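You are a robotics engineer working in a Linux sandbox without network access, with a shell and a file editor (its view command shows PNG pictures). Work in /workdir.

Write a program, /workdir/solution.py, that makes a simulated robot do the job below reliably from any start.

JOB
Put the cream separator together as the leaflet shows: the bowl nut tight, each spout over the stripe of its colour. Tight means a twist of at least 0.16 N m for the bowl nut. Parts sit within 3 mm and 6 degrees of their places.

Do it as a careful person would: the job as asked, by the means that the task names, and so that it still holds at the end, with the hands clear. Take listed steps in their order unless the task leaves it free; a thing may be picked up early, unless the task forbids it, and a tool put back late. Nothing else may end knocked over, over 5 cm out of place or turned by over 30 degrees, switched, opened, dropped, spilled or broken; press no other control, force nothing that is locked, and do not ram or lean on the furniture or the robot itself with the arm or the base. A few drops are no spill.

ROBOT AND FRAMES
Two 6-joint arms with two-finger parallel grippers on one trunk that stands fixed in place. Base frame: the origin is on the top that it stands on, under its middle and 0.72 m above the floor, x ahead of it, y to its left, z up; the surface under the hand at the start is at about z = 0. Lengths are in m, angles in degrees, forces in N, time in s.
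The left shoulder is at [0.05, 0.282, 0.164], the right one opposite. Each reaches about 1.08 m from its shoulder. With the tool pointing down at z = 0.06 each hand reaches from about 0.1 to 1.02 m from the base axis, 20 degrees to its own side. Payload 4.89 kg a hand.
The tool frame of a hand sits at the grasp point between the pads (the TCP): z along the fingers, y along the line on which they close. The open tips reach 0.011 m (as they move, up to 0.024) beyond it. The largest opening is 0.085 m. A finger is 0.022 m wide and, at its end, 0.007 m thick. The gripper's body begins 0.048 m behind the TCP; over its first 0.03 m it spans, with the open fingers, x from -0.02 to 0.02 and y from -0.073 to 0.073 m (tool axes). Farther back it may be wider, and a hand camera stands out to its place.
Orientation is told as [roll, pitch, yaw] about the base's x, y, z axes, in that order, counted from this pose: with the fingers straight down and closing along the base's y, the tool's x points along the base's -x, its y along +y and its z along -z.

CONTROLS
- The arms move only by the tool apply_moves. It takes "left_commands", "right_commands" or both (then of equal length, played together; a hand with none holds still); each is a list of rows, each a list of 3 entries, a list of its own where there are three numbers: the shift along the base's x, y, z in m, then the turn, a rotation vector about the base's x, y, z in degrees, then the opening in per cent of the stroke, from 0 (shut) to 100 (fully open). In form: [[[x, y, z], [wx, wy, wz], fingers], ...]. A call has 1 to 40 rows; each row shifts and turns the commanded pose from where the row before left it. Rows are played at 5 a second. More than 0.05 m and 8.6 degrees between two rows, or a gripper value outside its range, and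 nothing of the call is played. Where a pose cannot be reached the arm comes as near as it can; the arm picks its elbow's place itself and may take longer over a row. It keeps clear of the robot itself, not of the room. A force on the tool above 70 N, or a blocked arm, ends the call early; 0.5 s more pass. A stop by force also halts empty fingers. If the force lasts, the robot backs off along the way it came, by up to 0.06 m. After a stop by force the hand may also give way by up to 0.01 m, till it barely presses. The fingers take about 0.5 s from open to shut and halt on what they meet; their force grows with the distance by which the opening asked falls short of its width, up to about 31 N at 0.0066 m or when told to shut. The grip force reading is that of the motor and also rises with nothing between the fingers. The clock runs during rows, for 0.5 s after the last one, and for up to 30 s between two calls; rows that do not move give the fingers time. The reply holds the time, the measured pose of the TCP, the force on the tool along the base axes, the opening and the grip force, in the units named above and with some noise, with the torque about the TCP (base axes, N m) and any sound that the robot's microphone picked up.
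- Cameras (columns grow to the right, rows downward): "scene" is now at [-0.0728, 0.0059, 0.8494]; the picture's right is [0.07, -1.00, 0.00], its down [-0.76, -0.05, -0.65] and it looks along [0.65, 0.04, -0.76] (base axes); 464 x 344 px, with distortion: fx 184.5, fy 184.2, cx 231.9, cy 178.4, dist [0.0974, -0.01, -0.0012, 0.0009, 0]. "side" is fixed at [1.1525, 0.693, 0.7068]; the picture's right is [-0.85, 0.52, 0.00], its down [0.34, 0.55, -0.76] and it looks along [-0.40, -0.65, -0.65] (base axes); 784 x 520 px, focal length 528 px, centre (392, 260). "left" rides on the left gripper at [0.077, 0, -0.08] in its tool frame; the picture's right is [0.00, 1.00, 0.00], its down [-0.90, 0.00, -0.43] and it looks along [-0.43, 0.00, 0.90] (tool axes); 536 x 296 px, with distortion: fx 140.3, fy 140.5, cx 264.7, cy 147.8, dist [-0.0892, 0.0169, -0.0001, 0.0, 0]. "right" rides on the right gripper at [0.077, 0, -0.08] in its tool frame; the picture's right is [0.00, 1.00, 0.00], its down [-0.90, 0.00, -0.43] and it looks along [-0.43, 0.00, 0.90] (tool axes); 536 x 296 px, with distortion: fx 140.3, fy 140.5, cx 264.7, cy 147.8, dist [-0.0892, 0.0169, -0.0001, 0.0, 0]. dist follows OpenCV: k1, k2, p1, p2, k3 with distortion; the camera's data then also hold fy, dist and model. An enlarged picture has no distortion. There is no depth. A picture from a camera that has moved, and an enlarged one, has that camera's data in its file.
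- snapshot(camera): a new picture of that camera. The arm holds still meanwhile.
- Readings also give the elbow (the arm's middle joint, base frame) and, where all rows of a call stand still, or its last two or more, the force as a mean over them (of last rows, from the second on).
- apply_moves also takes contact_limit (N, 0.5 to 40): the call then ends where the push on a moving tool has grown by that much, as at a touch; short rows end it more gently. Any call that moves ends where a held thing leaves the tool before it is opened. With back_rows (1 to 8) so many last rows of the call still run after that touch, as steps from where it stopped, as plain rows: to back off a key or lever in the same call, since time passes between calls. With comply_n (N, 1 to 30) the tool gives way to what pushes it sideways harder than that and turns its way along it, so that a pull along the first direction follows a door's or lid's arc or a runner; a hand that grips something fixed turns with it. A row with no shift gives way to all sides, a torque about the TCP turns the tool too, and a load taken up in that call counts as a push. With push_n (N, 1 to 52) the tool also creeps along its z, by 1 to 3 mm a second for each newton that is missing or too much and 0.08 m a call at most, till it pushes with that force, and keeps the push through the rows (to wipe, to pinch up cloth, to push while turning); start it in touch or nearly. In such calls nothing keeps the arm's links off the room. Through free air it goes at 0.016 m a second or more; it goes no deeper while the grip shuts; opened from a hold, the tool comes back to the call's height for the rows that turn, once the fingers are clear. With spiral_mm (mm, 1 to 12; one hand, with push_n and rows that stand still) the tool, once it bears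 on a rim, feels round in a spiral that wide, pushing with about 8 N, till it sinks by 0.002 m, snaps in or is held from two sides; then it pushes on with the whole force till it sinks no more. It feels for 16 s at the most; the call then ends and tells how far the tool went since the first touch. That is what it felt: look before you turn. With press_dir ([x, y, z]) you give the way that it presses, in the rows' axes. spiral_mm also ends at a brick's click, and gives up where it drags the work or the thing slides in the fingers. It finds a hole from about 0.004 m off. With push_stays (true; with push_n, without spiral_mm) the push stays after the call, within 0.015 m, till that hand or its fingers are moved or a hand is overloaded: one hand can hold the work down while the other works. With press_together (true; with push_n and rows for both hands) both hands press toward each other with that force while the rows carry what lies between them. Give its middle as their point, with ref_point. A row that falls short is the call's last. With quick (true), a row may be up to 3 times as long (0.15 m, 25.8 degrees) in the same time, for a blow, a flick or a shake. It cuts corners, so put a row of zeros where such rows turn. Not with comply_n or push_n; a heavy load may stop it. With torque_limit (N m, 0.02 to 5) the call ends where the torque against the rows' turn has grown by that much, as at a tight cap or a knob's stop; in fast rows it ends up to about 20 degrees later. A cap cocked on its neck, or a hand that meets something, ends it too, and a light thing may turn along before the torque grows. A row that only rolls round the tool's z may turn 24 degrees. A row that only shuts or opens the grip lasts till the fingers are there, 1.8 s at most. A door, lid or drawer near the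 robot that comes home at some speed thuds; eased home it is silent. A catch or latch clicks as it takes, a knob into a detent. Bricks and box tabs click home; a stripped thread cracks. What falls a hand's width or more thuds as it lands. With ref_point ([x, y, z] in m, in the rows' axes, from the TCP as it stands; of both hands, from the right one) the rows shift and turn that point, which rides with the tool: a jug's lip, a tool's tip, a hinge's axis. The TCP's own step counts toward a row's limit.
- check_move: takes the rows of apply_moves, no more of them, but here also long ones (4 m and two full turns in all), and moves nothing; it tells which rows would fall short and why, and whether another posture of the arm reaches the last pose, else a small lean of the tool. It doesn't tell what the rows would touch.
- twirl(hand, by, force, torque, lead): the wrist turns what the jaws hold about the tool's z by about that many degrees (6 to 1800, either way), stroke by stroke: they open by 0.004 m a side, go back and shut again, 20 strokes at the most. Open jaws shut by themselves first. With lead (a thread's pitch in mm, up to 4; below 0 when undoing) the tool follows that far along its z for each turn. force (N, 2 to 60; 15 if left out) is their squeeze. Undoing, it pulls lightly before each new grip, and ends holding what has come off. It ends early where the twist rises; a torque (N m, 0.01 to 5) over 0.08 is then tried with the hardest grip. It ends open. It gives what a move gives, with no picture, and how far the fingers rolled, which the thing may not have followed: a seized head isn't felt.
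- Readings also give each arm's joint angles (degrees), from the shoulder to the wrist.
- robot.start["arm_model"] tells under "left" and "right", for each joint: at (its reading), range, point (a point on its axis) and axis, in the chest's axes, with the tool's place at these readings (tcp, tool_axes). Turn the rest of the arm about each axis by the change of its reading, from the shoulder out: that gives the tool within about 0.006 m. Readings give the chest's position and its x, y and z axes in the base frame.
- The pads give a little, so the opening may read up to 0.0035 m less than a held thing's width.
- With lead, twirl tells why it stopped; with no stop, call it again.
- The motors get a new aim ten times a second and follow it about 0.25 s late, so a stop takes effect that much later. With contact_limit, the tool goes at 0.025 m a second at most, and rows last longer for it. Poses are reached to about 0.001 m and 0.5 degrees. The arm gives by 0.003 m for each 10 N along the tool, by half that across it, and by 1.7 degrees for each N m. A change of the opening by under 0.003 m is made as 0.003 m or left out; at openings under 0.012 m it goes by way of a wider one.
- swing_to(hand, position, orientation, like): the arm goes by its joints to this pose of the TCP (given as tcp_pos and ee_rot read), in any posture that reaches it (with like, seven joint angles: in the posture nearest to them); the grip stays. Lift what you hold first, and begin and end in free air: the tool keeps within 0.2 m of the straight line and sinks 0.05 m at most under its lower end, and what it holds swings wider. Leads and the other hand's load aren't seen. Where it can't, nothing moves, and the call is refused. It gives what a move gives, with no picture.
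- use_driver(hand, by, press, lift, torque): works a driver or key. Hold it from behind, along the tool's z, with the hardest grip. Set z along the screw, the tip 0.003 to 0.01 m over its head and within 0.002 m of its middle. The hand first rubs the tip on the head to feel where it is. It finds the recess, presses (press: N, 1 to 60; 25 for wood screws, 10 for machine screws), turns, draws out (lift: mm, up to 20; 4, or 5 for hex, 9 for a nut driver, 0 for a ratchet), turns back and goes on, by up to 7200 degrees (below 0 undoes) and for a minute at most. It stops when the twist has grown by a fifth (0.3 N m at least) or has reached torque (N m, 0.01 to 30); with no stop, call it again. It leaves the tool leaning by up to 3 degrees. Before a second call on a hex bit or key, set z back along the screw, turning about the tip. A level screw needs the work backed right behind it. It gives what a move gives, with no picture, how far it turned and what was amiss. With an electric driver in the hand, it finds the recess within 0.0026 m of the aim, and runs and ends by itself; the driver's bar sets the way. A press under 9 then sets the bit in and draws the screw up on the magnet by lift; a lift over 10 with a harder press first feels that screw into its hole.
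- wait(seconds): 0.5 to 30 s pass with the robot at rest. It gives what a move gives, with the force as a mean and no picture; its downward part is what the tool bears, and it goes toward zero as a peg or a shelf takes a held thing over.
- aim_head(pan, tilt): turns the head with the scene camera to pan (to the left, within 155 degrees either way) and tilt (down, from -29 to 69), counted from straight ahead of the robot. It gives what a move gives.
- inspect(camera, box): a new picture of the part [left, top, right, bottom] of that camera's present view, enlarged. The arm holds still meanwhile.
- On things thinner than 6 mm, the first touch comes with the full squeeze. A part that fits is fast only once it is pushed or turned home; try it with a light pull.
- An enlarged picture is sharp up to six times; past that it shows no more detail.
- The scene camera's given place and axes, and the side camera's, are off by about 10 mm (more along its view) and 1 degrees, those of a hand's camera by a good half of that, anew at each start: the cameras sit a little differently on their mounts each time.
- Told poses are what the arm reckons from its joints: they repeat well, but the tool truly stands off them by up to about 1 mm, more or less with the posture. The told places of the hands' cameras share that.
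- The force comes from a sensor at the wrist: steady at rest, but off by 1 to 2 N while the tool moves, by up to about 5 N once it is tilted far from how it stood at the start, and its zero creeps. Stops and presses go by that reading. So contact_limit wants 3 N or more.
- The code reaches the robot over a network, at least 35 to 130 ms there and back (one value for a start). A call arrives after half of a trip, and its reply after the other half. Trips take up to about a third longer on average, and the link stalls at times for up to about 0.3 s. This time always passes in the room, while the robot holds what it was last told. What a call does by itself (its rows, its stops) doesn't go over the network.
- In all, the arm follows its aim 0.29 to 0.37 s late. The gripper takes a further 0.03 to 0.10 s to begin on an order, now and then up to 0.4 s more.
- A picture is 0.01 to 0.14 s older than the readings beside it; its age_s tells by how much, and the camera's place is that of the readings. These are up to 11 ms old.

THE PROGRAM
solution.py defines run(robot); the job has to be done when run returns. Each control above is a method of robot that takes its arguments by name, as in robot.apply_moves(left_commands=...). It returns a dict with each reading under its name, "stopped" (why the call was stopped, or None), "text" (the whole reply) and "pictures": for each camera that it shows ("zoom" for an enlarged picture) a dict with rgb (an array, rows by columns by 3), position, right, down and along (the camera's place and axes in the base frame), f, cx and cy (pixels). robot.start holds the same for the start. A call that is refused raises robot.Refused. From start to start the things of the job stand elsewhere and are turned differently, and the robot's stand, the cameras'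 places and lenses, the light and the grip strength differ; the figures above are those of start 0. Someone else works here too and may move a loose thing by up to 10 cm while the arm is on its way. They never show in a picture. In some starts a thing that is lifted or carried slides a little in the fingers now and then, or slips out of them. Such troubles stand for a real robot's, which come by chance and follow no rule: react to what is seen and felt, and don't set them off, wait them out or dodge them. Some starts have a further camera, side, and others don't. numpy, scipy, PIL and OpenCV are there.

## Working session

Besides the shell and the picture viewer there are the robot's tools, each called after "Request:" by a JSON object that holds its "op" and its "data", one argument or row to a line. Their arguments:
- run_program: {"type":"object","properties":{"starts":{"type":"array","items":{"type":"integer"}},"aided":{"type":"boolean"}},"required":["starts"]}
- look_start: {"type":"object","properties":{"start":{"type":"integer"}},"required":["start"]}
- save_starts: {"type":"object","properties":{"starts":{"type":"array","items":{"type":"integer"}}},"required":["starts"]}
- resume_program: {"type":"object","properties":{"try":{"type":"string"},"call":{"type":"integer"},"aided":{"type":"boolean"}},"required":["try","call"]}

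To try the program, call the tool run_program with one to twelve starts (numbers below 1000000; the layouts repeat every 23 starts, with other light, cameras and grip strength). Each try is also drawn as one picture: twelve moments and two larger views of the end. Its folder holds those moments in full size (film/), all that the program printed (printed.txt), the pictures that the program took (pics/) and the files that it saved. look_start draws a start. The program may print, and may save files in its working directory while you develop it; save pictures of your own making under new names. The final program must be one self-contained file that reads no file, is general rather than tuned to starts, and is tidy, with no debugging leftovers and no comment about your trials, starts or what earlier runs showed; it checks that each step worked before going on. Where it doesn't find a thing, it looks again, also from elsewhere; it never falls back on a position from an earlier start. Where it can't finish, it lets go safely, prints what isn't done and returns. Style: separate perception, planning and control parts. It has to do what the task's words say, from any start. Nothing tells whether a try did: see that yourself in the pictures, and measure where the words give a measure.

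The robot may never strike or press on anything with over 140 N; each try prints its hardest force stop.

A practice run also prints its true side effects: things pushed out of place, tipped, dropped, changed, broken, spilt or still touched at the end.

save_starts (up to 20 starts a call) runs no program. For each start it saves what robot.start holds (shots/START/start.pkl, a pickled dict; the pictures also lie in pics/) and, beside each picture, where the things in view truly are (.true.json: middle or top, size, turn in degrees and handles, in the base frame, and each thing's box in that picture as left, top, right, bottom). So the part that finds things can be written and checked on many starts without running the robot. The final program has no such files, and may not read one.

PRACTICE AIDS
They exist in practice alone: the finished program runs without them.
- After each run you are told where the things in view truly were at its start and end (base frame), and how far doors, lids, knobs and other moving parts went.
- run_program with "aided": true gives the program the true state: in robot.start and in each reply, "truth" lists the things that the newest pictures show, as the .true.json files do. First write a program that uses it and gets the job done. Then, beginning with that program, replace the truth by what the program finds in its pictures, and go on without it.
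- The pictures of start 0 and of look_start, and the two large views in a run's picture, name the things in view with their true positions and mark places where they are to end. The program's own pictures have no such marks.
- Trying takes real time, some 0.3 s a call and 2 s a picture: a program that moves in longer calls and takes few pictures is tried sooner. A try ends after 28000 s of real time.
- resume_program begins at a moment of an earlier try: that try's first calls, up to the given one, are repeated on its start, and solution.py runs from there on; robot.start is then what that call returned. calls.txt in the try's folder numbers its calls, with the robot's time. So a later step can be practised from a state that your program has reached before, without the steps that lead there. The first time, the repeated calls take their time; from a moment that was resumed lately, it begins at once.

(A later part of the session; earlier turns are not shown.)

```bash
cd /workdir && cat src/00_head.py src/10_geometry.py src/20_parts.py
```

```text
"""Puts a cream separator together with a two-armed robot."""

import heapq
from dataclasses import dataclass, field
from functools import cached_property, lru_cache
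from itertools import product

import cv2
import numpy as np
from scipy.spatial.transform import Rotation
# --------------------------------------------------------------------------- geometry

MM = 0.001
UP = np.array([0.0, 0.0, 1.0])
DOWN = np.diag([-1.0, 1.0, -1.0])


def unit(v):
    return v / np.linalg.norm(v, axis=-1, keepdims=True)


def turn(axis, degrees):
    return Rotation.from_euler(axis, degrees, degrees=True).as_matrix()


def spin(vector):
    """The rotation matrix of a rotation vector in radians."""
    return Rotation.from_rotvec(vector).as_matrix()


def between(a, b):
    """The shortest rotation that takes direction a to direction b."""
    return Rotation.align_vectors([b], [a])[0].as_matrix()


def angle(a, b):
    return float(np.degrees(np.arccos(np.clip(unit(a) @ unit(b), -1, 1))))


def wrap(degrees):
    return (degrees + 180) % 360 - 180


def heading(v):
    return float(np.degrees(np.arctan2(v[1], v[0])))


def level(degrees):
    """The level unit vector with that heading."""
    return np.array([np.cos(np.radians(degrees)), np.sin(np.radians(degrees)), 0.0])


def gap(a, b):
    """The distance between two points as seen from above."""
    return float(np.hypot(a[0] - b[0], a[1] - b[1]))


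def tool_axes(yaw, pitch=0.0, roll=0.0):
    """The axes of a tool that points down. A pitch above 0 leans the fingers away from the camera."""
    return turn("z", yaw) @ spin(np.radians([roll, -pitch, 0])) @ DOWN


def tool_angles(R):
    """The yaw, pitch and roll that tool_axes takes to these axes."""
    _, _, z, w = Rotation.from_matrix(R @ DOWN).as_quat()
    yaw = wrap(2 * np.degrees(np.arctan2(z, w)))
    lean = Rotation.from_matrix(turn("z", -yaw) @ R @ DOWN).as_rotvec(degrees=True)
    return np.array([yaw, -lean[1], lean[0]])


def drum(bottom, radius, height):
    """Points on the two rims of an upright cylinder."""
    rim = np.array([level(degrees) for degrees in range(0, 360, 20)]) * radius + bottom
    return np.vstack([rim, rim + UP * height])


class Pose:
    """A place p and the axes R (as columns) of a frame."""

    def __init__(self, p=(0, 0, 0), R=None):
        self.p = np.array(p, float)
        self.R = np.eye(3) if R is None else np.array(R, float)

    def __mul__(self, other):
        return Pose(self.p + self.R @ other.p, self.R @ other.R)

    def inverse(self):
        return Pose(-self.R.T @ self.p, self.R.T)

    def out(self, points):
        return np.asarray(points) @ self.R.T + self.p

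    def into(self, points):
        return (np.asarray(points) - self.p) @ self.R

    def shifted(self, shift):
        return Pose(self.p + shift, self.R)

    def raised(self, height):
        return self.shifted(UP * height)

    @property
    def axis(self):
        return self.R[:, 2]

    @property
    def tilt(self):
        return angle(self.axis, UP)

    @property
    def yaw(self):
        return heading(self.R[:, 0])


class Lathe:
    """A turned solid. Its outline is (radius, height) in mm, counter-clockwise; a third entry 0
    marks a corner that shows only as an outline."""

    def __init__(self, outline):
        self.corners = np.array([c[:2] for c in outline], float) * MM
        self.sharp = np.array([len(c) == 2 and c[0] > 0 for c in outline])
        self.sides = np.roll(self.corners, -1, axis=0) - self.corners
        self.normals = unit(self.sides)[:, ::-1] * [1, -1]
        self.real = self.corners[:, 0] + np.roll(self.corners[:, 0], -1) > 0

    @staticmethod
    def _round(rz, phi):
        rz = np.broadcast_to(rz, (len(phi), 2))
        return np.column_stack([rz[:, 0] * np.cos(phi), rz[:, 0] * np.sin(phi), rz[:, 1]])

    def edges(self, eye, spacing):
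        """Points on the rims and on the outline as seen from eye, with tangents and normals."""
        found = []
        for k in np.flatnonzero(self.corners[:, 0] > 0):
            count = max(10, int(2 * np.pi * self.corners[k, 0] / spacing))
            phi = (np.arange(count) + 0.37 * k) * 2 * np.pi / count
            if not self.sharp[k]:
                rays = eye - self._round(self.corners[k], phi)
                phi = phi[np.prod([(self._round(self.normals[j], phi) * rays).sum(1) for j in (k - 1, k)], axis=0) < 0]
            found.append((self._round(self.corners[k], phi), self._round((1, 0), phi + np.pi / 2),
                          self._round(unit(self.normals[k] + self.normals[k - 1]), phi)))
        for k in np.flatnonzero(self.real):
            corner, side, normal = self.corners[k], self.sides[k], self.normals[k]
            count = int(np.linalg.norm(side) / spacing)
            reach = normal[0] * np.hypot(eye[0], eye[1])
            need = normal[0] * corner[0] - normal[1] * (eye[2] - corner[1])
            if count and abs(need) < abs(reach):
                along = corner + side * (np.arange(count)[:, None] + 0.5) / count
                for sign in (-1, 1):
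                    phi = np.full(count, np.arctan2(eye[1], eye[0]) + sign * np.arccos(need / reach))
                    found.append((self._round(along, phi), self._round(unit(side), phi), self._round(normal, phi)))
        return [np.vstack(column) for column in zip(*found)]

    def surface(self, spacing):
        """Points spread evenly over the surface, with their normals."""
        found = []
        for k in np.flatnonzero(self.real):
            rows = max(1, round(np.linalg.norm(self.sides[k]) / spacing))
            for row in range(rows):
                rz = self.corners[k] + self.sides[k] * (row + 0.5) / rows
                count = max(4, int(2 * np.pi * rz[0] / spacing))
                phi = (np.arange(count) + 0.37 * row) * 2 * np.pi / count
                found.append((self._round(rz, phi), self._round(self.normals[k], phi)))
        return [np.vstack(column) for column in zip(*found)]

    def hides(self, points, eye):
        """Whether the solid lies between each point and the eye."""
        ray = eye - points
        (r0, z0), (dr, dz) = self.corners[self.real].T, self.sides[self.real].T
        dz = np.where(np.abs(dz) < 1e-6, 1e-6, dz)
        share0, share1 = (points[:, 2:] - z0) / dz, ray[:, 2:] / dz
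        wide0, wide1 = r0 + dr * share0, dr * share1
        a = (ray[:, :2] ** 2).sum(1, keepdims=True) - wide1 ** 2
        b = (ray[:, :2] * points[:, :2]).sum(1, keepdims=True) - wide0 * wide1
        c = (points[:, :2] ** 2).sum(1, keepdims=True) - wide0 ** 2
        hidden = np.zeros(len(points), bool)
        with np.errstate(invalid="ignore", divide="ignore"):
            root = np.sqrt(b * b - a * c)
            for t in ((-b - root) / a, (-b + root) / a):
                share = share0 + t * share1
                hidden |= ((t > 0) & (t < 1) & (share >= 0) & (share <= 1)).any(1)
        return hidden

    def distance(self, points):
        """How far the points lie outside the solid; below 0 within it."""
        rz = np.column_stack([np.hypot(points[:, 0], points[:, 1]), points[:, 2]])[:, None] - self.corners
        share = np.clip((rz * self.sides).sum(2) / (self.sides ** 2).sum(1), 0, 1)
        far = np.linalg.norm(rz - share[..., None] * self.sides, axis=2)[:, self.real].min(1)
        dr, dz = self.sides.T
        crossed = ((rz[..., 1] > 0) != (rz[..., 1] > dz)) & ((rz[..., 0] * dz - rz[..., 1] * dr) * dz < 0)
        return np.where(crossed.sum(1) % 2, -far, far)


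class Block:
    """A box between two corners, given in m."""

    def __init__(self, low, high):
        self.low, self.high = np.array(low, float), np.array(high, float)

    def _grid(self, spacing):
        """Points all over the box, and for each the faces that it lies on (-1, 0 or 1 along each axis)."""
        counts = np.ceil((self.high - self.low) / spacing).astype(int)
        index = np.indices(counts + 1).reshape(3, -1).T
        return self.low + (self.high - self.low) * index / counts, (index == counts) * 1.0 - (index == 0)

    def edges(self, eye, spacing):
        points, faces = self._grid(spacing)
        on = np.abs(faces).sum(1) == 2
        return points[on], 1 - np.abs(faces[on]), unit(faces[on])

    def surface(self, spacing):
        points, faces = self._grid(spacing)
        on = faces.any(1)
        return points[on], unit(faces[on])

    def hides(self, points, eye):
        ray = eye - points
        t = (np.array([self.low, self.high])[:, None] - points) / np.where(ray == 0, 1e-9, ray)
        enter, leave = t.min(0).max(1), t.max(0).min(1)
        return (enter < leave) & (leave > 0) & (enter < 1)

    def distance(self, points):
        beyond = np.maximum(self.low - points, points - self.high)
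        return np.linalg.norm(np.maximum(beyond, 0), axis=1) + np.minimum(beyond.max(1), 0)


class Shape:
    """A rigid body made of solids, each given alone or as (solid, its pose in the body)."""

    def __init__(self, *pieces, spacing=0.004):
        self.pieces = [piece if isinstance(piece, tuple) else (piece, Pose()) for piece in pieces]
        skins = [(place, *solid.surface(spacing)) for solid, place in self.pieces]
        self.skin = np.vstack([place.out(points) for place, points, _ in skins])
        self.normals = np.vstack([normals @ place.R.T for place, _, normals in skins])
        self.bounds = Block(self.skin.min(0) - spacing / 2, self.skin.max(0) + spacing / 2)
        self.middle = (self.bounds.low + self.bounds.high) / 2
        self.radius = np.linalg.norm(self.skin - self.middle, axis=1).max() + spacing

    @cached_property
    def parts(self):
        return [Shape(piece) for piece in self.pieces]

    def distance(self, points):
        return np.min([solid.distance(place.into(points)) for solid, place in self.pieces], axis=0)
# --------------------------------------------------------------------------- models: the gripper and the parts

STROKE = 0.0853


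def finger_reach(width):
    """How far the finger tips stand out beyond the TCP at an opening."""
    return float(min(0.0241, np.sqrt(0.05715 ** 2 - (width / 2 - 0.0052) ** 2) - 0.0321))


def finger_blocks(width, grown=0.0):
    """Boxes in the tool frame that cover the fingers and the palm; the two pads come first."""
    tip, half = finger_reach(width), width / 2
    one = [((-0.011, half, tip - 0.038), (0.011, half + 0.0075, tip)),
           ((-0.009, half + 0.002, tip - 0.04), (0.009, half + 0.014, tip - 0.013)),
           ((-0.02, half, tip - 0.055), (0.02, half + 0.018, tip - 0.037)),
           ((-0.014, half + 0.018, tip - 0.055), (0.014, half + 0.033, tip - 0.037)),
           ((-0.02, min(half, 0.014), -0.095), (0.02, min(half + 0.055, 0.074), tip - 0.052))]
    boxes = [box for lo, hi in one for box in ((lo, hi), ((lo[0], -hi[1], lo[2]), (hi[0], -lo[1], hi[2])))]
    boxes.append(((-0.022, -0.045, -0.08), (0.022, 0.045, -0.048)))
    return [Block(np.array(lo) - grown, np.array(hi) + grown) for lo, hi in boxes]


HOUSING = [Block((-0.034, -0.034, -0.125), (0.034, 0.034, -0.082)),
           Block((0.064, -0.018, -0.12), (0.102, 0.018, -0.078)),
           Block((0.034, -0.01, -0.132), (0.07, 0.01, -0.105)),
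           Block((-0.058, -0.022, -0.125), (-0.034, 0.022, -0.073))]


def spout(height):
    """The outlet tube of a spout; it points along the part's x."""
    return Lathe([(0, 0), (9.4, 0, 0), (9.4, 70), (6.4, 70), (6.4, 60, 0), (0, 60)]), Pose(
        (0.0475, 0, height * MM), turn("y", 90))


def post(radius, height):
    return Lathe([(0, 0), (radius, 0), (radius, height), (0, height)])


BASE = Shape(Lathe([(0, 0), (70, 0), (70, 10), (62.3, 13.8, 0), (62, 58, 0), (57.5, 66.5, 0), (54, 70.2),
                    (44.4, 70.2, 0), (44.4, 73, 0), (42, 76.3), (4.5, 76.3, 0), (4.5, 85.7, 0), (2.5, 89.7, 0),
                    (0, 90.5)]))
FOOT = Shape(Lathe([(0, 0), (15, 0, 0), (15, 10, 0), (36, 11), (36, 15.6), (29, 15.6, 0), (29, 17.7), (27, 19.7),
                    (5.8, 19.7, 0), (5.8, 80.7), (6, 93, 0), (5, 96), (0, 96)]))
RING = Shape(Lathe([(30, 0), (35.5, 0), (35.5, 4.8), (30, 4.8)]), spacing=0.003)
DISTRIBUTOR = Shape(Lathe([(6.5, 0, 0), (26, 0), (26, 2), (16.3, 15), (11, 15, 0), (11, 52, 0), (9, 58), (6.5, 58)]))
DISC = Shape(Lathe([(11.6, 16.5), (11.6, 14.5, 0), (26, 0, 0), (29, 0), (29, 2), (16.5, 16.5)]))
TOP_CONE = Shape(Lathe([(26, 0, 0), (29, 0), (29, 2), (16.5, 16.5), (14.8, 16.5, 0), (14.8, 27), (11.6, 27),
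                        (11.6, 14.5, 0)]))
HOOD = Shape(Lathe([(33, 0, 0), (35.5, 0), (35.5, 34.5), (19.5, 51.5), (19.5, 62.7), (18.5, 63.7), (6.8, 63.7),
                    (6.8, 60, 0), (17, 60, 0), (17, 50, 0), (33, 33, 0)]))
NUT = Shape(Lathe([(6.3, 0), (14.7, 0), (14.7, 13.2), (6.3, 13.2)]), spacing=0.003)
MILK_SPOUT = Shape(Lathe([(44.7, 0, 0), (48.6, 0), (48.6, 86.3), (44.7, 86.3), (44.7, 64, 0), (40, 64, 0), (24.3, 83),
                          (24.3, 80, 0), (40, 61, 0), (44.7, 61, 0)]), spout(73))
CREAM_SPOUT = Shape(Lathe([(44, 0, 0), (44, 6.4, 0), (48.6, 6.4), (48.6, 34), (44.9, 34), (44.9, 10, 0), (38, 10, 0),
                           (20, 21), (20, 18, 0), (38, 7, 0), (41, 7, 0), (41, 0, 0)]), spout(20))
CHAMBER = Shape(Lathe([(0, 0), (44, 0, 0), (44, 6.6, 0), (48.5, 6.6), (48.5, 44.6), (44.8, 44.6), (44.8, 10.6), (0, 10.6)]))
FLOAT = Shape(Lathe([(0, 0), (39, 0), (39, 10.7), (8, 13.4), (8, 26.5), (5.9, 28.4), (0, 28.4)]))
TANK = Shape(Lathe([(0, 0), (44, 0, 0), (44, 7, 0), (52, 7, 0), (75, 25, 0), (88, 45, 0), (92.1, 80.5), (88.8, 80.5),
                    (85, 47, 0), (72, 27, 0), (48.5, 10.3), (11.8, 10.3, 0), (11.8, 32.5), (8, 32.5), (5.6, 28, 0),
                    (5.6, 10.2, 0), (0, 10.2)]), spacing=0.005)
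STOPPER = Shape(Lathe([(0, 0), (3, 0), (5, 5, 0), (5, 60, 0), (0, 60)]),
                Lathe([(0, 60), (6.5, 60), (11, 65, 0), (11, 80, 0), (8, 83), (0, 83)]), spacing=0.003)
HOLDER = Shape(Lathe([(5.9, 0, 0), (24, 0), (24, 28.2), (5.9, 28.2)]))
PEG = Shape(post(13, 28))
RAILS = Shape(Block((-0.04, -0.024, 0), (0.04, -0.016, 0.012)), Block((-0.04, 0.016, 0), (0.04, 0.024, 0.012)))
LEAFLET = Shape(Block((-0.003, -0.211, 0), (0, 0.211, 0.3)), spacing=0.012)
DASHER = Shape(Lathe([(0, 131), (28, 131, 0), (28, 137), (15, 137, 0), (15, 158.5), (4, 158.5), (4, 137, 0), (0, 137)]))
DASHER_BLADES = Shape(post(58, 143), spacing=0.02)
TURNING_HAND = Shape(Lathe([(0, -160), (106, -160), (106, -76), (78, -76), (78, -28), (58, -28), (58, -13), (36, -13),
                            (36, 24), (0, 24)]), spacing=0.02)
```

```bash
cd /workdir && cat src/25_job.py src/30_vision.py
```

```text
# --------------------------------------------------------------------------- models: how parts are held and where they go

BOARD = 0.010
KNOB = 0.0725
THREAD_LEAD = 0.00175
NUT_RUN = 0.011


@dataclass(frozen=True)
class Grip:
    """A way to hold a part. The pads close to a width round a point at some height in the part: on its axis,
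    or on its wall at a radius. That point lies some depth behind their tips and aside from their middle."""
    height: float
    depth: float
    width: float
    opening: float
    pitches: tuple
    radius: float = 0.0
    aside: float = 0.0
    drop: float = 0.0
    fits: bool = True

    @property
    def squeeze(self):
        return max(0.0, self.width - 0.012)

    def point(self, pitch):
        """The held point in the tool's frame."""
        return np.array([np.sign(pitch) * self.aside, 0, finger_reach(self.width) - self.depth])

    def tool(self, azimuth, pitch, wall=1):
        """The tool's pose in the part's frame."""
        R = tool_axes(azimuth, pitch)
        return Pose(UP * self.height + R[:, 1] * wall * self.radius - R @ self.point(pitch), R)


def either(*pitches):
    return tuple(signed for pitch in pitches for signed in dict.fromkeys((pitch, -pitch)))


def wall_grip(rim):
    return Grip(rim, 0.010, 0.005, 0.016, (-20, -10, 20, 10, -30, 30, 0), radius=0.0467)


def rim_grip():
    return Grip(0.001, 0.005, 0.058, 0.070, either(0, 10, 20, 30), drop=0.024)


@dataclass(eq=False)
class Kind:
    """A kind of thing: its shape, its colour as log(red / green) and log(blue / green), and its grips.
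    It waits with its bottom at some height, maybe on a perch."""
    name: str
    shape: Shape
    hue: tuple
    grips: tuple = ()
    count: int = 1
    height: float = BOARD
    perch: Shape = None
    has_tube: bool = False

    @property
    def body(self):
        return self.shape.parts[0] if self.has_tube else self.shape


STEEL, BRASS = (0.12, -0.12), (0.35, -0.56)
base = Kind("stand", BASE, (0.43, -0.14))
foot = Kind("bowl foot", FOOT, STEEL, (Grip(0.070, 0.016, 0.012, 0.040, either(0, 10, 20, 30)),))
ring = Kind("rubber ring", RING, (0.68, -0.23), height=0.022, perch=RAILS, grips=tuple(
    Grip(height, 0, 0.0055, 0.015, either(48), radius=0.03275, aside=0.011, drop=0.012) for height in (-0.0015, 0.0007)))
distributor = Kind("distributor", DISTRIBUTOR, BRASS, (Grip(0.042, 0.016, 0.022, 0.045, either(0, 10, 20, 30)),))
disc = Kind("cone disc", DISC, STEEL, (rim_grip(),), count=8, height=0.022, perch=PEG)
top_cone = Kind("green top cone", TOP_CONE, (-0.22, -0.35), height=0.022, perch=PEG,
                grips=(Grip(0.0225, 0.004, 0.0296, 0.045, either(0, 10, 18)), rim_grip()))
hood = Kind("bowl hood", HOOD, STEEL, (Grip(0.0595, 0.005, 0.0387, 0.055, either(0, 10, 20)),
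                                       Grip(0.026, 0.007, 0.0707, STROKE, either(20, 30))))
nut = Kind("bowl nut", NUT, BRASS, (Grip(0.007, 0.005, 0.0294, 0.045, (0,)),
                                    Grip(0.009, 0.004, 0.0294, 0.045, either(12, 24), aside=0.003, fits=False)))
milk_spout = Kind("blue spout", MILK_SPOUT, (-0.12, 0.09), (wall_grip(0.0863),), has_tube=True)
cream_spout = Kind("yellow spout", CREAM_SPOUT, (0.26, -0.66), (wall_grip(0.034),), has_tube=True)
chamber = Kind("float chamber", CHAMBER, STEEL, (wall_grip(0.0446),))
tin_float = Kind("float", FLOAT, STEEL, (Grip(0.0215, 0.005, 0.016, 0.032, either(0, 10, 20, 28)),))
tank = Kind("milk tank", TANK, (0.06, -0.05), (Grip(0.023, 0.008, 0.0239, 0.040, either(0, 10, 18)),))
stopper = Kind("stopper", STOPPER, STEEL,
               (Grip(KNOB, 0.0055, 0.022, 0.040, either(45, 55, 35, 65, 20), aside=-0.005),
                Grip(KNOB, 0.0055, 0.022, 0.040, either(90), fits=False)), height=0.0)
holder = Kind("stopper's holder", HOLDER, (0.22, -0.14))
dasher = Kind("dasher", DASHER, (0.19, -0.12), height=0.0)
ON_BOARD = (foot, ring, distributor, disc, top_cone, hood, nut, milk_spout, cream_spout, chamber, tin_float, tank, holder)
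HOOD_HOLD = Grip(0.0175, 0.008, 0.0707, STROKE, either(80, 70))


@dataclass
class Step:
    """A step of the leaflet. The part goes onto another one; its bottom meets that one's mouth on its way
    down to the seat (both counted from the stand's bottom). A screwed part is turned on by some degrees."""
    kind: Kind
    onto: Kind
    mouth: float
    seat: float
    screw: float = 0.0


STEPS = (Step(foot, base, 0.0905, 0.0761),
         Step(ring, foot, 0.101, 0.0917),
         Step(distributor, foot, 0.1721, 0.0957),
         *(Step(disc, distributor, 0.1721, 0.098 + 0.00315 * k) for k in range(disc.count)),
         Step(top_cone, distributor, 0.1721, 0.1227),
         Step(hood, foot, 0.1721, 0.0975),
         Step(nut, foot, 0.174, 0.172, screw=150),
         Step(milk_spout, base, 0.0783, 0.070),
         Step(cream_spout, milk_spout, 0.1563, 0.1502),
         Step(chamber, cream_spout, 0.1842, 0.178),
         Step(tin_float, chamber, 0.1984, 0.1884),
         Step(tank, chamber, 0.2226, 0.2159),
         Step(stopper, tank, 0.2484, 0.2261))
# --------------------------------------------------------------------------- perception: pictures

def sample(image, uv):
    """The image's values at the pixels uv (any leading shape)."""
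    flat = uv.reshape(-1, 2).astype(np.float32)
    count, columns = len(flat), 4096
    if count > columns:
        flat = np.pad(flat, ((0, -count % columns), (0, 0))).reshape(-1, columns, 2)
    else:
        flat = np.pad(flat, ((0, 1), (0, 0)))[None]
    values = cv2.remap(image, flat, None, cv2.INTER_LINEAR, borderMode=cv2.BORDER_CONSTANT)
    return values.reshape(-1, *image.shape[2:])[:count].reshape(uv.shape[:-1] + image.shape[2:])


class View:
    """An undistorted picture with its camera, and the hand that carries the camera."""

    def __init__(self, picture, mount=None, tool=None, width=0.085):
        self.rgb = np.asarray(picture["rgb"])[..., :3].astype(np.float32)
        axes = np.column_stack([picture["right"], picture["down"], picture["along"]])
        self.told = Pose(picture["position"], Rotation.from_matrix(axes).as_matrix())
        self.f, self.centre = picture["f"], np.array([picture["cx"], picture["cy"]]) - 0.5
        self.size = np.array(self.rgb.shape[1::-1])
        self.camera = self.told * (mount or Pose())
        self.tool, self.width = tool, width
        self._slopes, self._fields = None, {}

    def project(self, points):
        q = self.camera.into(points)
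        return q[..., :2] / np.maximum(q[..., 2:], 1e-3) * self.f + self.centre

    def pixel_size(self, point):
        return max(self.camera.into(point)[2], 0.02) / self.f

    def frames(self, points, margin):
        """Whether the points lie in the picture, by a margin in pixels."""
        uv = self.project(points)
        return ((uv >= margin) & (uv < self.size - margin)).all(-1) & (self.camera.into(points)[..., 2] > 0.02)

    def shows(self, points):
        """Whether the points lie in the picture and are not behind the fingers."""
        shown = self.frames(points, 3)
        if self.tool is not None and shown.any():
            column, row = self.project(points[shown]).astype(int).T
            eye, inside = self.tool.into(self.camera.p), self.tool.into(points[shown])
            doubtful = np.flatnonzero(self.finger_mask[row, column])
            hidden = np.zeros(len(inside), bool)
            for block in finger_blocks(self.width, 0.0015) if len(doubtful) else ():
                hidden[doubtful] |= block.hides(inside[doubtful], eye)
            shown[shown] = ~hidden
        return shown

    @cached_property
    def finger_mask(self):
        mask = np.zeros(self.rgb.shape[:2], np.uint8)
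        for block in finger_blocks(self.width, 0.0015):
            outline = np.clip(self.project(self.tool.out(block.surface(1.0)[0])), -1e4, 1e4)
            cv2.fillConvexPoly(mask, cv2.convexHull(outline.astype(np.int32)), 1)
        return mask > 0

    @property
    def slopes(self):
        """Slopes of brightness and of two colour differences, along columns and along rows."""
        if self._slopes is None:
            log = np.log(self.rgb + 12)
            grey = cv2.GaussianBlur(log.mean(2), (0, 0), 0.8)
            hues = cv2.GaussianBlur(np.diff(log, axis=2), (0, 0), 1.1) * 1.5
            planes = np.dstack([grey, hues])
            self._slopes = [cv2.Scharr(planes, cv2.CV_32F, *way, scale=1 / 32) for way in ((1, 0), (0, 1))]
            strength = np.sqrt(sum((s ** 2).sum(2) for s in self._slopes))
            self.noise = max(0.004, float(np.percentile(strength[::3, ::3], 35)))
        return self._slopes

    def field(self, blur):
        """How clearly an edge runs through each pixel, as cosine and sine of twice its normal's angle."""
        blur = max(0.5, round(blur * 2) / 2)
        if blur not in self._fields:
            gx, gy = self.slopes
            xx, yy, xy = (gx * gx).sum(2), (gy * gy).sum(2), (gx * gy).sum(2)
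            raw = np.dstack([xx - yy, 2 * xy]) / (xx + yy + (4 * self.noise) ** 2)[..., None]
            self._fields[blur] = cv2.GaussianBlur(raw, (0, 0), blur)
        return self._fields[blur]

    def normals(self, points, tangents):
        along = unit(self.project(points + tangents * 1e-4) - self.project(points) + 1e-12)
        return along[:, ::-1] * [1, -1]

    def visible(self, points, normals, solids):
        """Whether the points can be seen past the solids, given as (shape, pose)."""
        seen = self.shows(points)
        lifted, rays = points + normals * 0.00008, unit(points - self.camera.p)
        for shape, pose in solids:
            aside = np.linalg.norm(np.cross(rays, pose.out(shape.middle) - self.camera.p), axis=1)
            for solid, place in shape.pieces:
                doubtful = seen & (aside < shape.radius)
                if doubtful.any():
                    frame = pose * place
                    seen[doubtful] = ~solid.hides(frame.into(lifted[doubtful]), frame.into(self.camera.p))
        return seen

    def edges(self, shape, pose, spacing, others=()):
        """The points and tangents of the edges of a shape that this picture should show."""
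        found = []
        for solid, place in shape.pieces:
            frame = pose * place
            points, tangents, normals = solid.edges(frame.into(self.camera.p), spacing)
            found.append((frame.out(points), tangents @ frame.R.T, normals @ frame.R.T))
        points, tangents, normals = (np.vstack(column) for column in zip(*found))
        seen = self.visible(points, normals, [(shape, pose), *others])
        return points[seen], tangents[seen]

    def colours(self, shape, pose, others=()):
        """The colours of the picture where it should show the shape's surface."""
        points, normals = pose.out(shape.skin), shape.normals @ pose.R.T
        facing = (unit(self.camera.p - points) * normals).sum(1) > 0.3
        points, normals = points[facing], normals[facing]
        return sample(self.rgb, self.project(points[self.visible(points, normals, [(shape, pose), *others])]))

    def agreement(self, points, tangents, blur, shifts=np.zeros((1, 3))):
        """For each shift and each edge point, how clearly the picture has that edge there (-1 to 1)."""
        n = self.normals(points, tangents)
        doubled = np.column_stack([n[:, 0] ** 2 - n[:, 1] ** 2, 2 * n[:, 0] * n[:, 1]]).astype(np.float32)
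        q = self.camera.into(points).astype(np.float32)[None] + (shifts @ self.camera.R).astype(np.float32)[:, None]
        uv = q[..., :2] * (self.f / np.maximum(q[..., 2:], 1e-3)) + self.centre.astype(np.float32)
        return np.einsum("knc,nc->kn", sample(self.field(blur), uv), doubled)

    def offsets(self, points, tangents, span):
        """For each edge point the distance in pixels to the picture's edge within span, how sure that
        is, and the change of that distance with the point's place."""
        uv, n = self.project(points), self.normals(points, tangents)
        steps = np.arange(-span, span + 0.01, 0.5)
        line = uv[:, None] + steps[:, None] * n[:, None]
        strip = line[:, :, None] + np.array([-1.5, 0, 1.5])[:, None] * (n[:, ::-1] * [1, -1])[:, None, None]
        gx, gy = (sample(s, strip).mean(2) for s in self.slopes)
        nx, ny = n[:, 0, None, None], n[:, 1, None, None]
        across = np.linalg.norm(gx * nx + gy * ny, axis=2)
        aslant = np.linalg.norm(gx * ny - gy * nx, axis=2)[:, 1:-1]
        left, middle, right = across[:, :-2], across[:, 1:-1], across[:, 2:]
        sure = middle ** 2 / (middle ** 2 + (3 * self.noise) ** 2)
        sure *= (middle >= left) & (middle > right) & (aslant < 0.6 * middle)
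        best = np.argmax(sure * middle ** 0.25 * np.exp(-(steps[1:-1] / span) ** 2), axis=1)
        left, middle, right, sure = (a[np.arange(len(best)), best] for a in (left, middle, right, sure))
        offset = steps[1:-1][best] + 0.25 * (left - right) / np.minimum(left - 2 * middle + right, -1e-9)
        q = self.camera.into(points)
        slope = np.column_stack([n, -(n * q[:, :2]).sum(1) / q[:, 2]]) * self.f / q[:, 2:]
        return np.where(sure > 0, offset, 0), sure, slope @ self.camera.R.T
```

```bash
cd /workdir && cat src/35_fit.py src/40_scene.py
```

```text
# --------------------------------------------------------------------------- perception: fitting shapes to pictures


@dataclass
class Fit:
    """Where a shape lies, and the share of its edges that the pictures confirm."""
    pose: Pose
    support: float
    count: int


def spread(shift, tilt=0.0, yaw=0.0):
    """How far a pose may be off: along three axes in mm, then about them in degrees."""
    return np.concatenate([np.broadcast_to(shift, 3) * MM, np.radians([*np.broadcast_to(tilt, 2), yaw])]) + 1e-7


def edge_terms(view, shape, pose, frame, span, others=()):
    """The normal equations of the small shift and turn, in a frame, that bring the shape's edges onto
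    those of the picture; then how many edge points were found, and how many were looked for."""
    spacing = max(3 * view.pixel_size(frame.p), 0.0012)
    points, tangents = view.edges(shape, pose, spacing, others)
    if len(points) < 6:
        return np.zeros((6, 6)), np.zeros(6), 0.0, 0
    offsets, sure, slopes = view.offsets(points, tangents, span + 0.5)
    weights = sure * np.clip(1 - (offsets / span) ** 2, 0, 1) ** 2
    rows = np.hstack([slopes @ frame.R, np.cross(points - frame.p, slopes) @ frame.R])
    return (rows.T * weights) @ rows, rows.T @ (weights * offsets), weights.sum(), len(points)


def fit(views, shape, pose, leeway, others=(), frame=None, reach=0.002):
    """Moves a shape onto the pictures' edges that lie within some reach of its own. Its leeway counts
    in the frame, if one is given."""
    frame, moved = frame or Pose(pose.out(shape.middle)), np.zeros(6)
    for within in np.geomspace(reach, 0.0005, 3 + int(reach / 0.001)).tolist() + [0.0005]:
        spans = [np.clip(round(2 * within / view.pixel_size(frame.p)) / 2, 2, 20) for view in views]
        terms = [edge_terms(view, shape, pose, frame, span, others) for view, span in zip(views, spans)]
        matrix, pull, found, count = (sum(column) for column in zip(*terms))
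        trust = 16 / np.mean(spans) ** 2 * min(1.0, 60 / max(found, 1.0))
        step = np.linalg.solve(trust * matrix + np.diag(leeway ** -2), trust * pull - moved / leeway ** 2)
        moved += step
        pose = frame * Pose(step[:3], spin(step[3:])) * frame.inverse() * pose
    return Fit(pose, found / (count + 4), count)


def scan(views, shape, pose, shifts, step, others=()):
    """How well the pictures agree with the shape at each shift of its pose."""
    total, count = np.zeros(len(shifts)), 12
    for view in views:
        size = view.pixel_size(pose.out(shape.middle))
        points, tangents = view.edges(shape, pose, max(4 * size, min(shape.radius / 5, 0.012)), others)
        if len(points):
            total += view.agreement(points, tangents, 0.45 * step / size, shifts).sum(1)
            count += len(points)
    return total / count


def lattice(spans, step):
    """Shifts on a grid, within so much to either side along the three axes."""
    return np.array(list(product(*(np.arange(-int(span / step), int(span / step) + 1) * step for span in spans))))


def locate(views, shape, poses, spans, leeway, others=(), frame=None, step=0.001):
    """Fits a shape that lies near one of some poses, within a span along each of the base's axes."""
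    if not views:
        return Fit(poses[0], 0.0, 0)
    step = max(step, max(spans) / 10, 1.5 * min(view.pixel_size(poses[0].out(shape.middle)) for view in views))
    shifts = lattice(spans, step)
    scores = [scan(views, shape, pose, shifts, step, others) for pose in poses]
    fits = []
    for k in np.argsort([-score.max() for score in scores])[:3]:
        shift = shifts[scores[k].argmax()]
        fits.append(fit(views, shape, poses[k].shifted(shift), leeway, others, frame and frame.shifted(shift), 1.3 * step))
    return max(fits, key=lambda found: found.support)


def sweep(views, shape, rests, region, wanted, is_free):
    """The likeliest free poses of a shape that lies in a region (a block) in one of the poses of rest."""
    step = float(np.clip(shape.radius / 14, 0.002, 0.004))
    shifts, cell = lattice((10 * step, 10 * step, 0), step * 0.999), 21 * step
    peaks = []
    for x, y in product(*(np.arange(region.low[k] + cell / 2, region.high[k] + cell / 2, cell) for k in (0, 1))):
        near = [view for view in views if view.frames((x, y, rests[0].p[2]), -15)]
        for rest in rests if near else ():
            pose = rest.shifted((x, y, 0))
            scores = scan(near, shape, pose, shifts, step)
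            peaks.append((scores.max(), pose.shifted(shifts[scores.argmax()])))
    best = []
    for _, pose in sorted(peaks, key=lambda peak: -peak[0]):
        if len(best) < wanted and all(gap(pose.p, p.p) > 0.012 or angle(pose.axis, p.axis) > 30 for p in best):
            best += [pose] * is_free(pose)
    return best


def calibrate(views, shape, pose, mount):
    """The camera's true seat on its hand and the shape's pose, from views of it from several sides.
    Last comes the share of the edges that they confirm."""
    leeway = np.concatenate([spread((30, 30, 0.05)), spread(8, 0.8, 0.8)])
    own, moved = [], np.zeros(12)
    for view in views:
        view.camera = view.told * mount
        own.append(locate([view], shape, [pose], (0.03, 0.03, 0.012), spread(20)).pose)
    for span in (2, 4, 3, 2, 2, 1.5):
        matrix, pull, support = np.diag(leeway ** -2), -moved / leeway ** 2, []
        for view, seen in zip(views, own):
            terms = edge_terms(view, shape, seen, Pose(seen.p), span)
            R, lever = view.camera.R, np.cross(np.eye(3), seen.p - view.camera.p)
            rows = np.hstack([np.eye(6), -np.block([[R, -lever @ R], [np.zeros((3, 3)), R]])])
            trust = 4 * min(1.0, 60 / max(terms[2], 1.0))
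            matrix += trust * rows.T @ terms[0] @ rows
            pull += trust * rows.T @ (terms[1] + terms[0][:, :3] @ (seen.p - pose.p))
            support.append(terms[2] / (terms[3] + 4))
        step = np.linalg.solve(matrix, pull)
        moved += step
        pose, mount = pose.shifted(step[:3]), mount * Pose(step[6:9], spin(step[9:]))
        own = [pose] * len(views)
        for view in views:
            view.camera = view.told * mount
    return mount, pose, min(support)
# --------------------------------------------------------------------------- perception: the scene

SEEN = 0.24
ENOUGH_EDGE = 25
STRIPE_WIDTH = 32
STRIPE_RINGS = ((0.0595, 0.063, 2), (0.058, 0.066, 1.5), (0.053, 0.0702, 0), (0.0505, 0.0702, 0))


@dataclass(eq=False)
class Thing:
    """A thing where it was last seen. It is lost once a picture shows that it is no longer there."""
    kind: Kind
    pose: Pose
    lost: bool = False
    misses: list = field(default_factory=list)

    @property
    def solid(self):
        return self.kind.shape, self.pose

    @property
    def middle(self):
        return self.pose.out(self.kind.body.middle)

    @property
    def points(self):
        return self.pose.out(self.kind.shape.skin)

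    def clashes(self, other):
        """Whether the two cannot both be where they are thought to be."""
        apart = gap(self.middle, other.middle)
        return apart < 0.012 or (apart < 0.25 and other.kind.shape.distance(
            other.pose.into(self.pose.out(self.kind.body.skin))).min() < -0.0015)


def hues(colours):
    logs = np.log(colours + 8)
    return logs[..., [0, 2]] - logs[..., [1]]


def framing(views, point):
    return [view for view in views if view.frames(point, -15)] or views


def lying(shape, middle, direction, tilt):
    R = turn("z", direction) @ turn("y", tilt)
    return Pose(middle - R @ shape.middle, R)


def squared(kind, pose):
    """The same pose, with a turn about the part's own axis that does not depend on how it was found."""
    if kind.has_tube:
        return pose
    if pose.tilt < 45:
        return Pose(pose.p, between(UP, pose.axis))
    return Pose(pose.p, turn("z", heading(pose.axis)) @ turn("y", pose.tilt))


def rest_leeway(kind, pose):
    return spread(4, 6, 6) if pose.tilt > 1 else spread((4, 4, 1.2), 0, 4 * kind.has_tube)


def rated(views, kind, found, others=()):
    """A fit whose support also counts how well the colour matches, and that each piece is there."""
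    support, pose = found.support, found.pose
    for part in kind.shape.parts if len(kind.shape.pieces) > 1 else ():
        piece = fit(views, part, pose, spread(0.2), [(kind.shape, pose), *others], reach=0.0005)
        if piece.count > found.count / 5:
            support = min(support, np.sqrt(found.support * piece.support))
    colours = np.vstack([view.colours(kind.shape, pose, others) for view in views])
    off = np.linalg.norm(np.median(hues(colours), axis=0) - kind.hue) if len(colours) else 1.0
    return Fit(squared(kind, pose), support * np.exp(-0.5 * (max(0.0, off - 0.12) / 0.14) ** 2), found.count)


def fit_standing(views, kind, rough):
    """The fit of an upright thing near a rough pose; of a spout, with the tube where the pictures show it."""
    leeway = rest_leeway(kind, rough)
    if kind.has_tube:
        place = fit(views, kind.body, rough, leeway, reach=0.004).pose.p
        rough = max((Pose(place, turn("z", yaw)) for yaw in range(0, 360, 2)),
                    key=lambda at: scan(views, kind.shape.parts[1], at, np.zeros((1, 3)), 0.003, [(kind.shape, at)])[0])
    return fit(views, kind.shape, rough, leeway, reach=0.004)


def fit_lying_stopper(views, rough):
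    """The fit of the stopper near a rough pose: on the board, on the table or across the board's edge."""
    middle = rough.out(STOPPER.middle) * [1, 1, 0]
    poses = [lying(STOPPER, middle + UP * height, heading(rough.axis) + off, tilt) for off in (-6, 0, 6, 174, 180, 186)
             for tilt, height in ((84, 0.009), (84, 0.019), (75, 0.015), (95, 0.015))]
    return locate(views, STOPPER, poses, (0.02, 0.02, 0), rest_leeway(stopper, rough), step=0.002)


def find_leaflet(views):
    poses = [Pose((0.55, -0.35, 0), turn("z", yaw) @ turn("y", -30)) for yaw in range(-12, 13, 4)]
    shifts = lattice((0.12, 0.25, 0), 0.005)
    scores = np.array([scan(views, LEAFLET, pose, shifts, 0.005) for pose in poses])
    k, j = np.unravel_index(scores.argmax(), scores.shape)
    return fit(views, LEAFLET, poses[k].shifted(shifts[j]), spread((10, 10, 1), 1, 3), reach=0.006)


def find_stripes(views, stand, solids):
    """The headings of the blue and the yellow stripe on the stand's red shoulder, or None."""
    outward = np.array([level(degrees) for degrees in range(360)])
    fading, blueness = np.zeros((2, 360)), np.zeros((2, 360))
    for view, (radius, height, slope) in product(views, STRIPE_RINGS):
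        points, normals = stand.p + outward * radius + UP * height, unit(outward * slope + UP)
        shown = view.visible(points + normals * 0.001, normals, solids)
        shown &= (unit(view.camera.p - points) * normals).sum(1) > 0.2
        red, blue = hues(sample(view.rgb, view.project(points))).T
        blueness += [blue * shown, shown]
        for k in (1, 2, 3):
            both = np.roll(shown, k) & np.roll(shown, -k)
            fading += [(np.roll(red, k) - np.roll(red, -k)) * both, both]
    fading, blueness = (total / np.maximum(count, 1) for total, count in (fading, blueness))
    sides = np.maximum([np.roll(fading, STRIPE_WIDTH // 2), -np.roll(fading, -STRIPE_WIDTH // 2)], 0)
    scores = np.sqrt(sides.prod(0))
    first = scores.argmax()
    second = (scores * (np.abs(wrap(np.arange(360) - first)) > STRIPE_WIDTH)).argmax()
    (less, yellow), (more, blue) = sorted((np.roll(blueness, 12 - k)[:25].mean(), k) for k in (first, second))
    return {milk_spout: blue, cream_spout: yellow} if scores[second] > 0.07 and more - less > 0.08 else None


def find_held(views, thing, tool, held_point, others):
    """The fit of a thing in the fingers, which may have slid there or turned about the held point."""
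    frame = Pose(tool.out(held_point), tool.R)
    for span, swings in ((0.005, (-4, 0, 4)), (0.016, range(-30, 31, 6))):
        poses = [frame * Pose(R=turn("y", swing)) * frame.inverse() * thing.pose for swing in swings]
        found = locate(views, thing.kind.shape, poses, (span,) * 3, spread((3, 1.5, 3), (2.5, 5), 3), others, frame)
        if found.support > 1.5 * SEEN:
            break
    return found


class Scene:
    """What is known of the table: the loose things, the stack from the stand up, and what never moves."""

    def __init__(self):
        self.loose, self.stack, self.fixed, self.keep_outs = [], [], [], []
        self.board, self.spots, self.stripes = None, [], None

    def solids(self, *without):
        return self.fixed + [thing.solid for thing in self.stack + self.loose if thing not in without]

    def is_free(self, thing, but=None):
        return not any(thing.clashes(other) for other in self.stack + self.loose if other is not but and not other.lost)

    def lacks(self, kind):
        return sum(thing.kind is kind for thing in self.loose + self.stack) < kind.count

    def candidates(self, views, kind, region, heights=(), but=None):
        """The likeliest free places of a kind of thing in a region, the best first."""
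        choices = [[Pose(UP * height)] for height in {kind.height, *heights}]
        if kind is stopper:
            choices.append([lying(STOPPER, UP * 0.015, direction, 84) for direction in range(0, 360, 15)])
        found = []
        for rests in choices:
            wanted = kind.count + 5 + len(rests) // 3
            for rough in sweep(views, kind.body, rests, region, wanted, lambda pose: self.is_free(Thing(kind, pose), but)):
                near = framing(views, rough.out(kind.body.middle))
                one = fit_lying_stopper(near, rough) if rough.tilt > 45 else fit_standing(near, kind, rough)
                found.append(rated(near, kind, one))
        return sorted(found, key=lambda one: -one.support)

    def add_loose(self, views, kinds, region):
        """Adds the things of some kinds that the pictures show and that are not known yet."""
        offers = [(found, kind) for kind in kinds if self.lacks(kind) for found in self.candidates(views, kind, region)]
        for found, kind in sorted(offers, key=lambda offer: -offer[0].support):
            thing = Thing(kind, found.pose)
            if found.support > SEEN and self.lacks(kind) and self.is_free(thing):
                self.loose.append(thing)
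                if kind.perch:
                    self.fixed.append((kind.perch, Pose((*thing.pose.p[:2], BOARD))))

    def mark_board(self):
        """Takes the ground between the things for the board, and keeps the arms off the rest of the table."""
        places = np.array([thing.pose.p for thing in self.stack + self.loose])
        outline = cv2.convexHull(places[:, :2].astype(np.float32))
        self.spots = [spot for spot in self.stack[0].pose.p + lattice((0.5, 0.8, 0), 0.03)
                      if cv2.pointPolygonTest(outline, spot[:2].tolist(), True) > 0.015]
        self.board = Block(places.min(0) - [0.15, 0.08, 0], places.max(0) + [0.08, 0.1, 0])
        for low, high in (((0.19, -0.19, 0), (0.33, 0.26, 0.125)), ((0.3, self.board.high[1] + 0.05, 0), (1.1, 1.2, 0.16))):
            self.keep_outs.append((Shape(Block(low, high), spacing=0.1), Pose()))

    def confirm(self, views, thing, span=0.008):
        """Whether the pictures show a thing near its place, which is then set right; None if they can't tell."""
        kind, others = thing.kind, self.solids(thing)
        found = locate(views, kind.shape, [thing.pose], (span, span, 0), rest_leeway(kind, thing.pose), others)
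        if found.count < ENOUGH_EDGE:
            return None
        found = rated(views, kind, found, others)
        if found.support > SEEN:
            thing.pose = found.pose
        return bool(found.support > SEEN)

    def search(self, views, thing, region):
        """Whether the pictures show a lost thing somewhere in a region, where it is then taken to be."""
        best = Fit(thing.pose, SEEN, 0)
        for found in self.candidates(views, thing.kind, region, (0.0, BOARD), thing):
            there = Thing(thing.kind, found.pose)
            found.support *= 0.7 ** sum(gap(there.middle, miss) < 0.008 for miss in thing.misses)
            if found.support > best.support and self.is_free(there, thing):
                best = found
        thing.pose, thing.lost = best.pose, not best.count
        return not thing.lost

    def sight_stack(self, views, mouth, others):
        """Whether the pictures show the stack round a point near its place, which is then set right."""
        origin = self.stack[0].pose
        shape = Shape(*((solid, origin.inverse() * thing.pose * place)
                        for thing in self.stack for solid, place in thing.kind.shape.pieces), spacing=0.02)
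        found = locate(views, shape, [origin], (0.004, 0.004, 0), spread((1.5, 1.5, 0.7)), others, Pose(mouth))
        if found.count < ENOUGH_EDGE or found.support < SEEN:
            return False
        for thing in self.stack:
            thing.pose = thing.pose.shifted(found.pose.p - origin.p)
        return True

    def seat(self, step):
        """The pose that a step's part is to end in."""
        onto = next(thing for thing in self.stack if thing.kind is step.onto)
        yaw = self.stripes[step.kind] if step.kind.has_tube else 0
        return Pose((*onto.pose.p[:2], self.stack[0].pose.p[2] + step.seat), turn("z", yaw))
```

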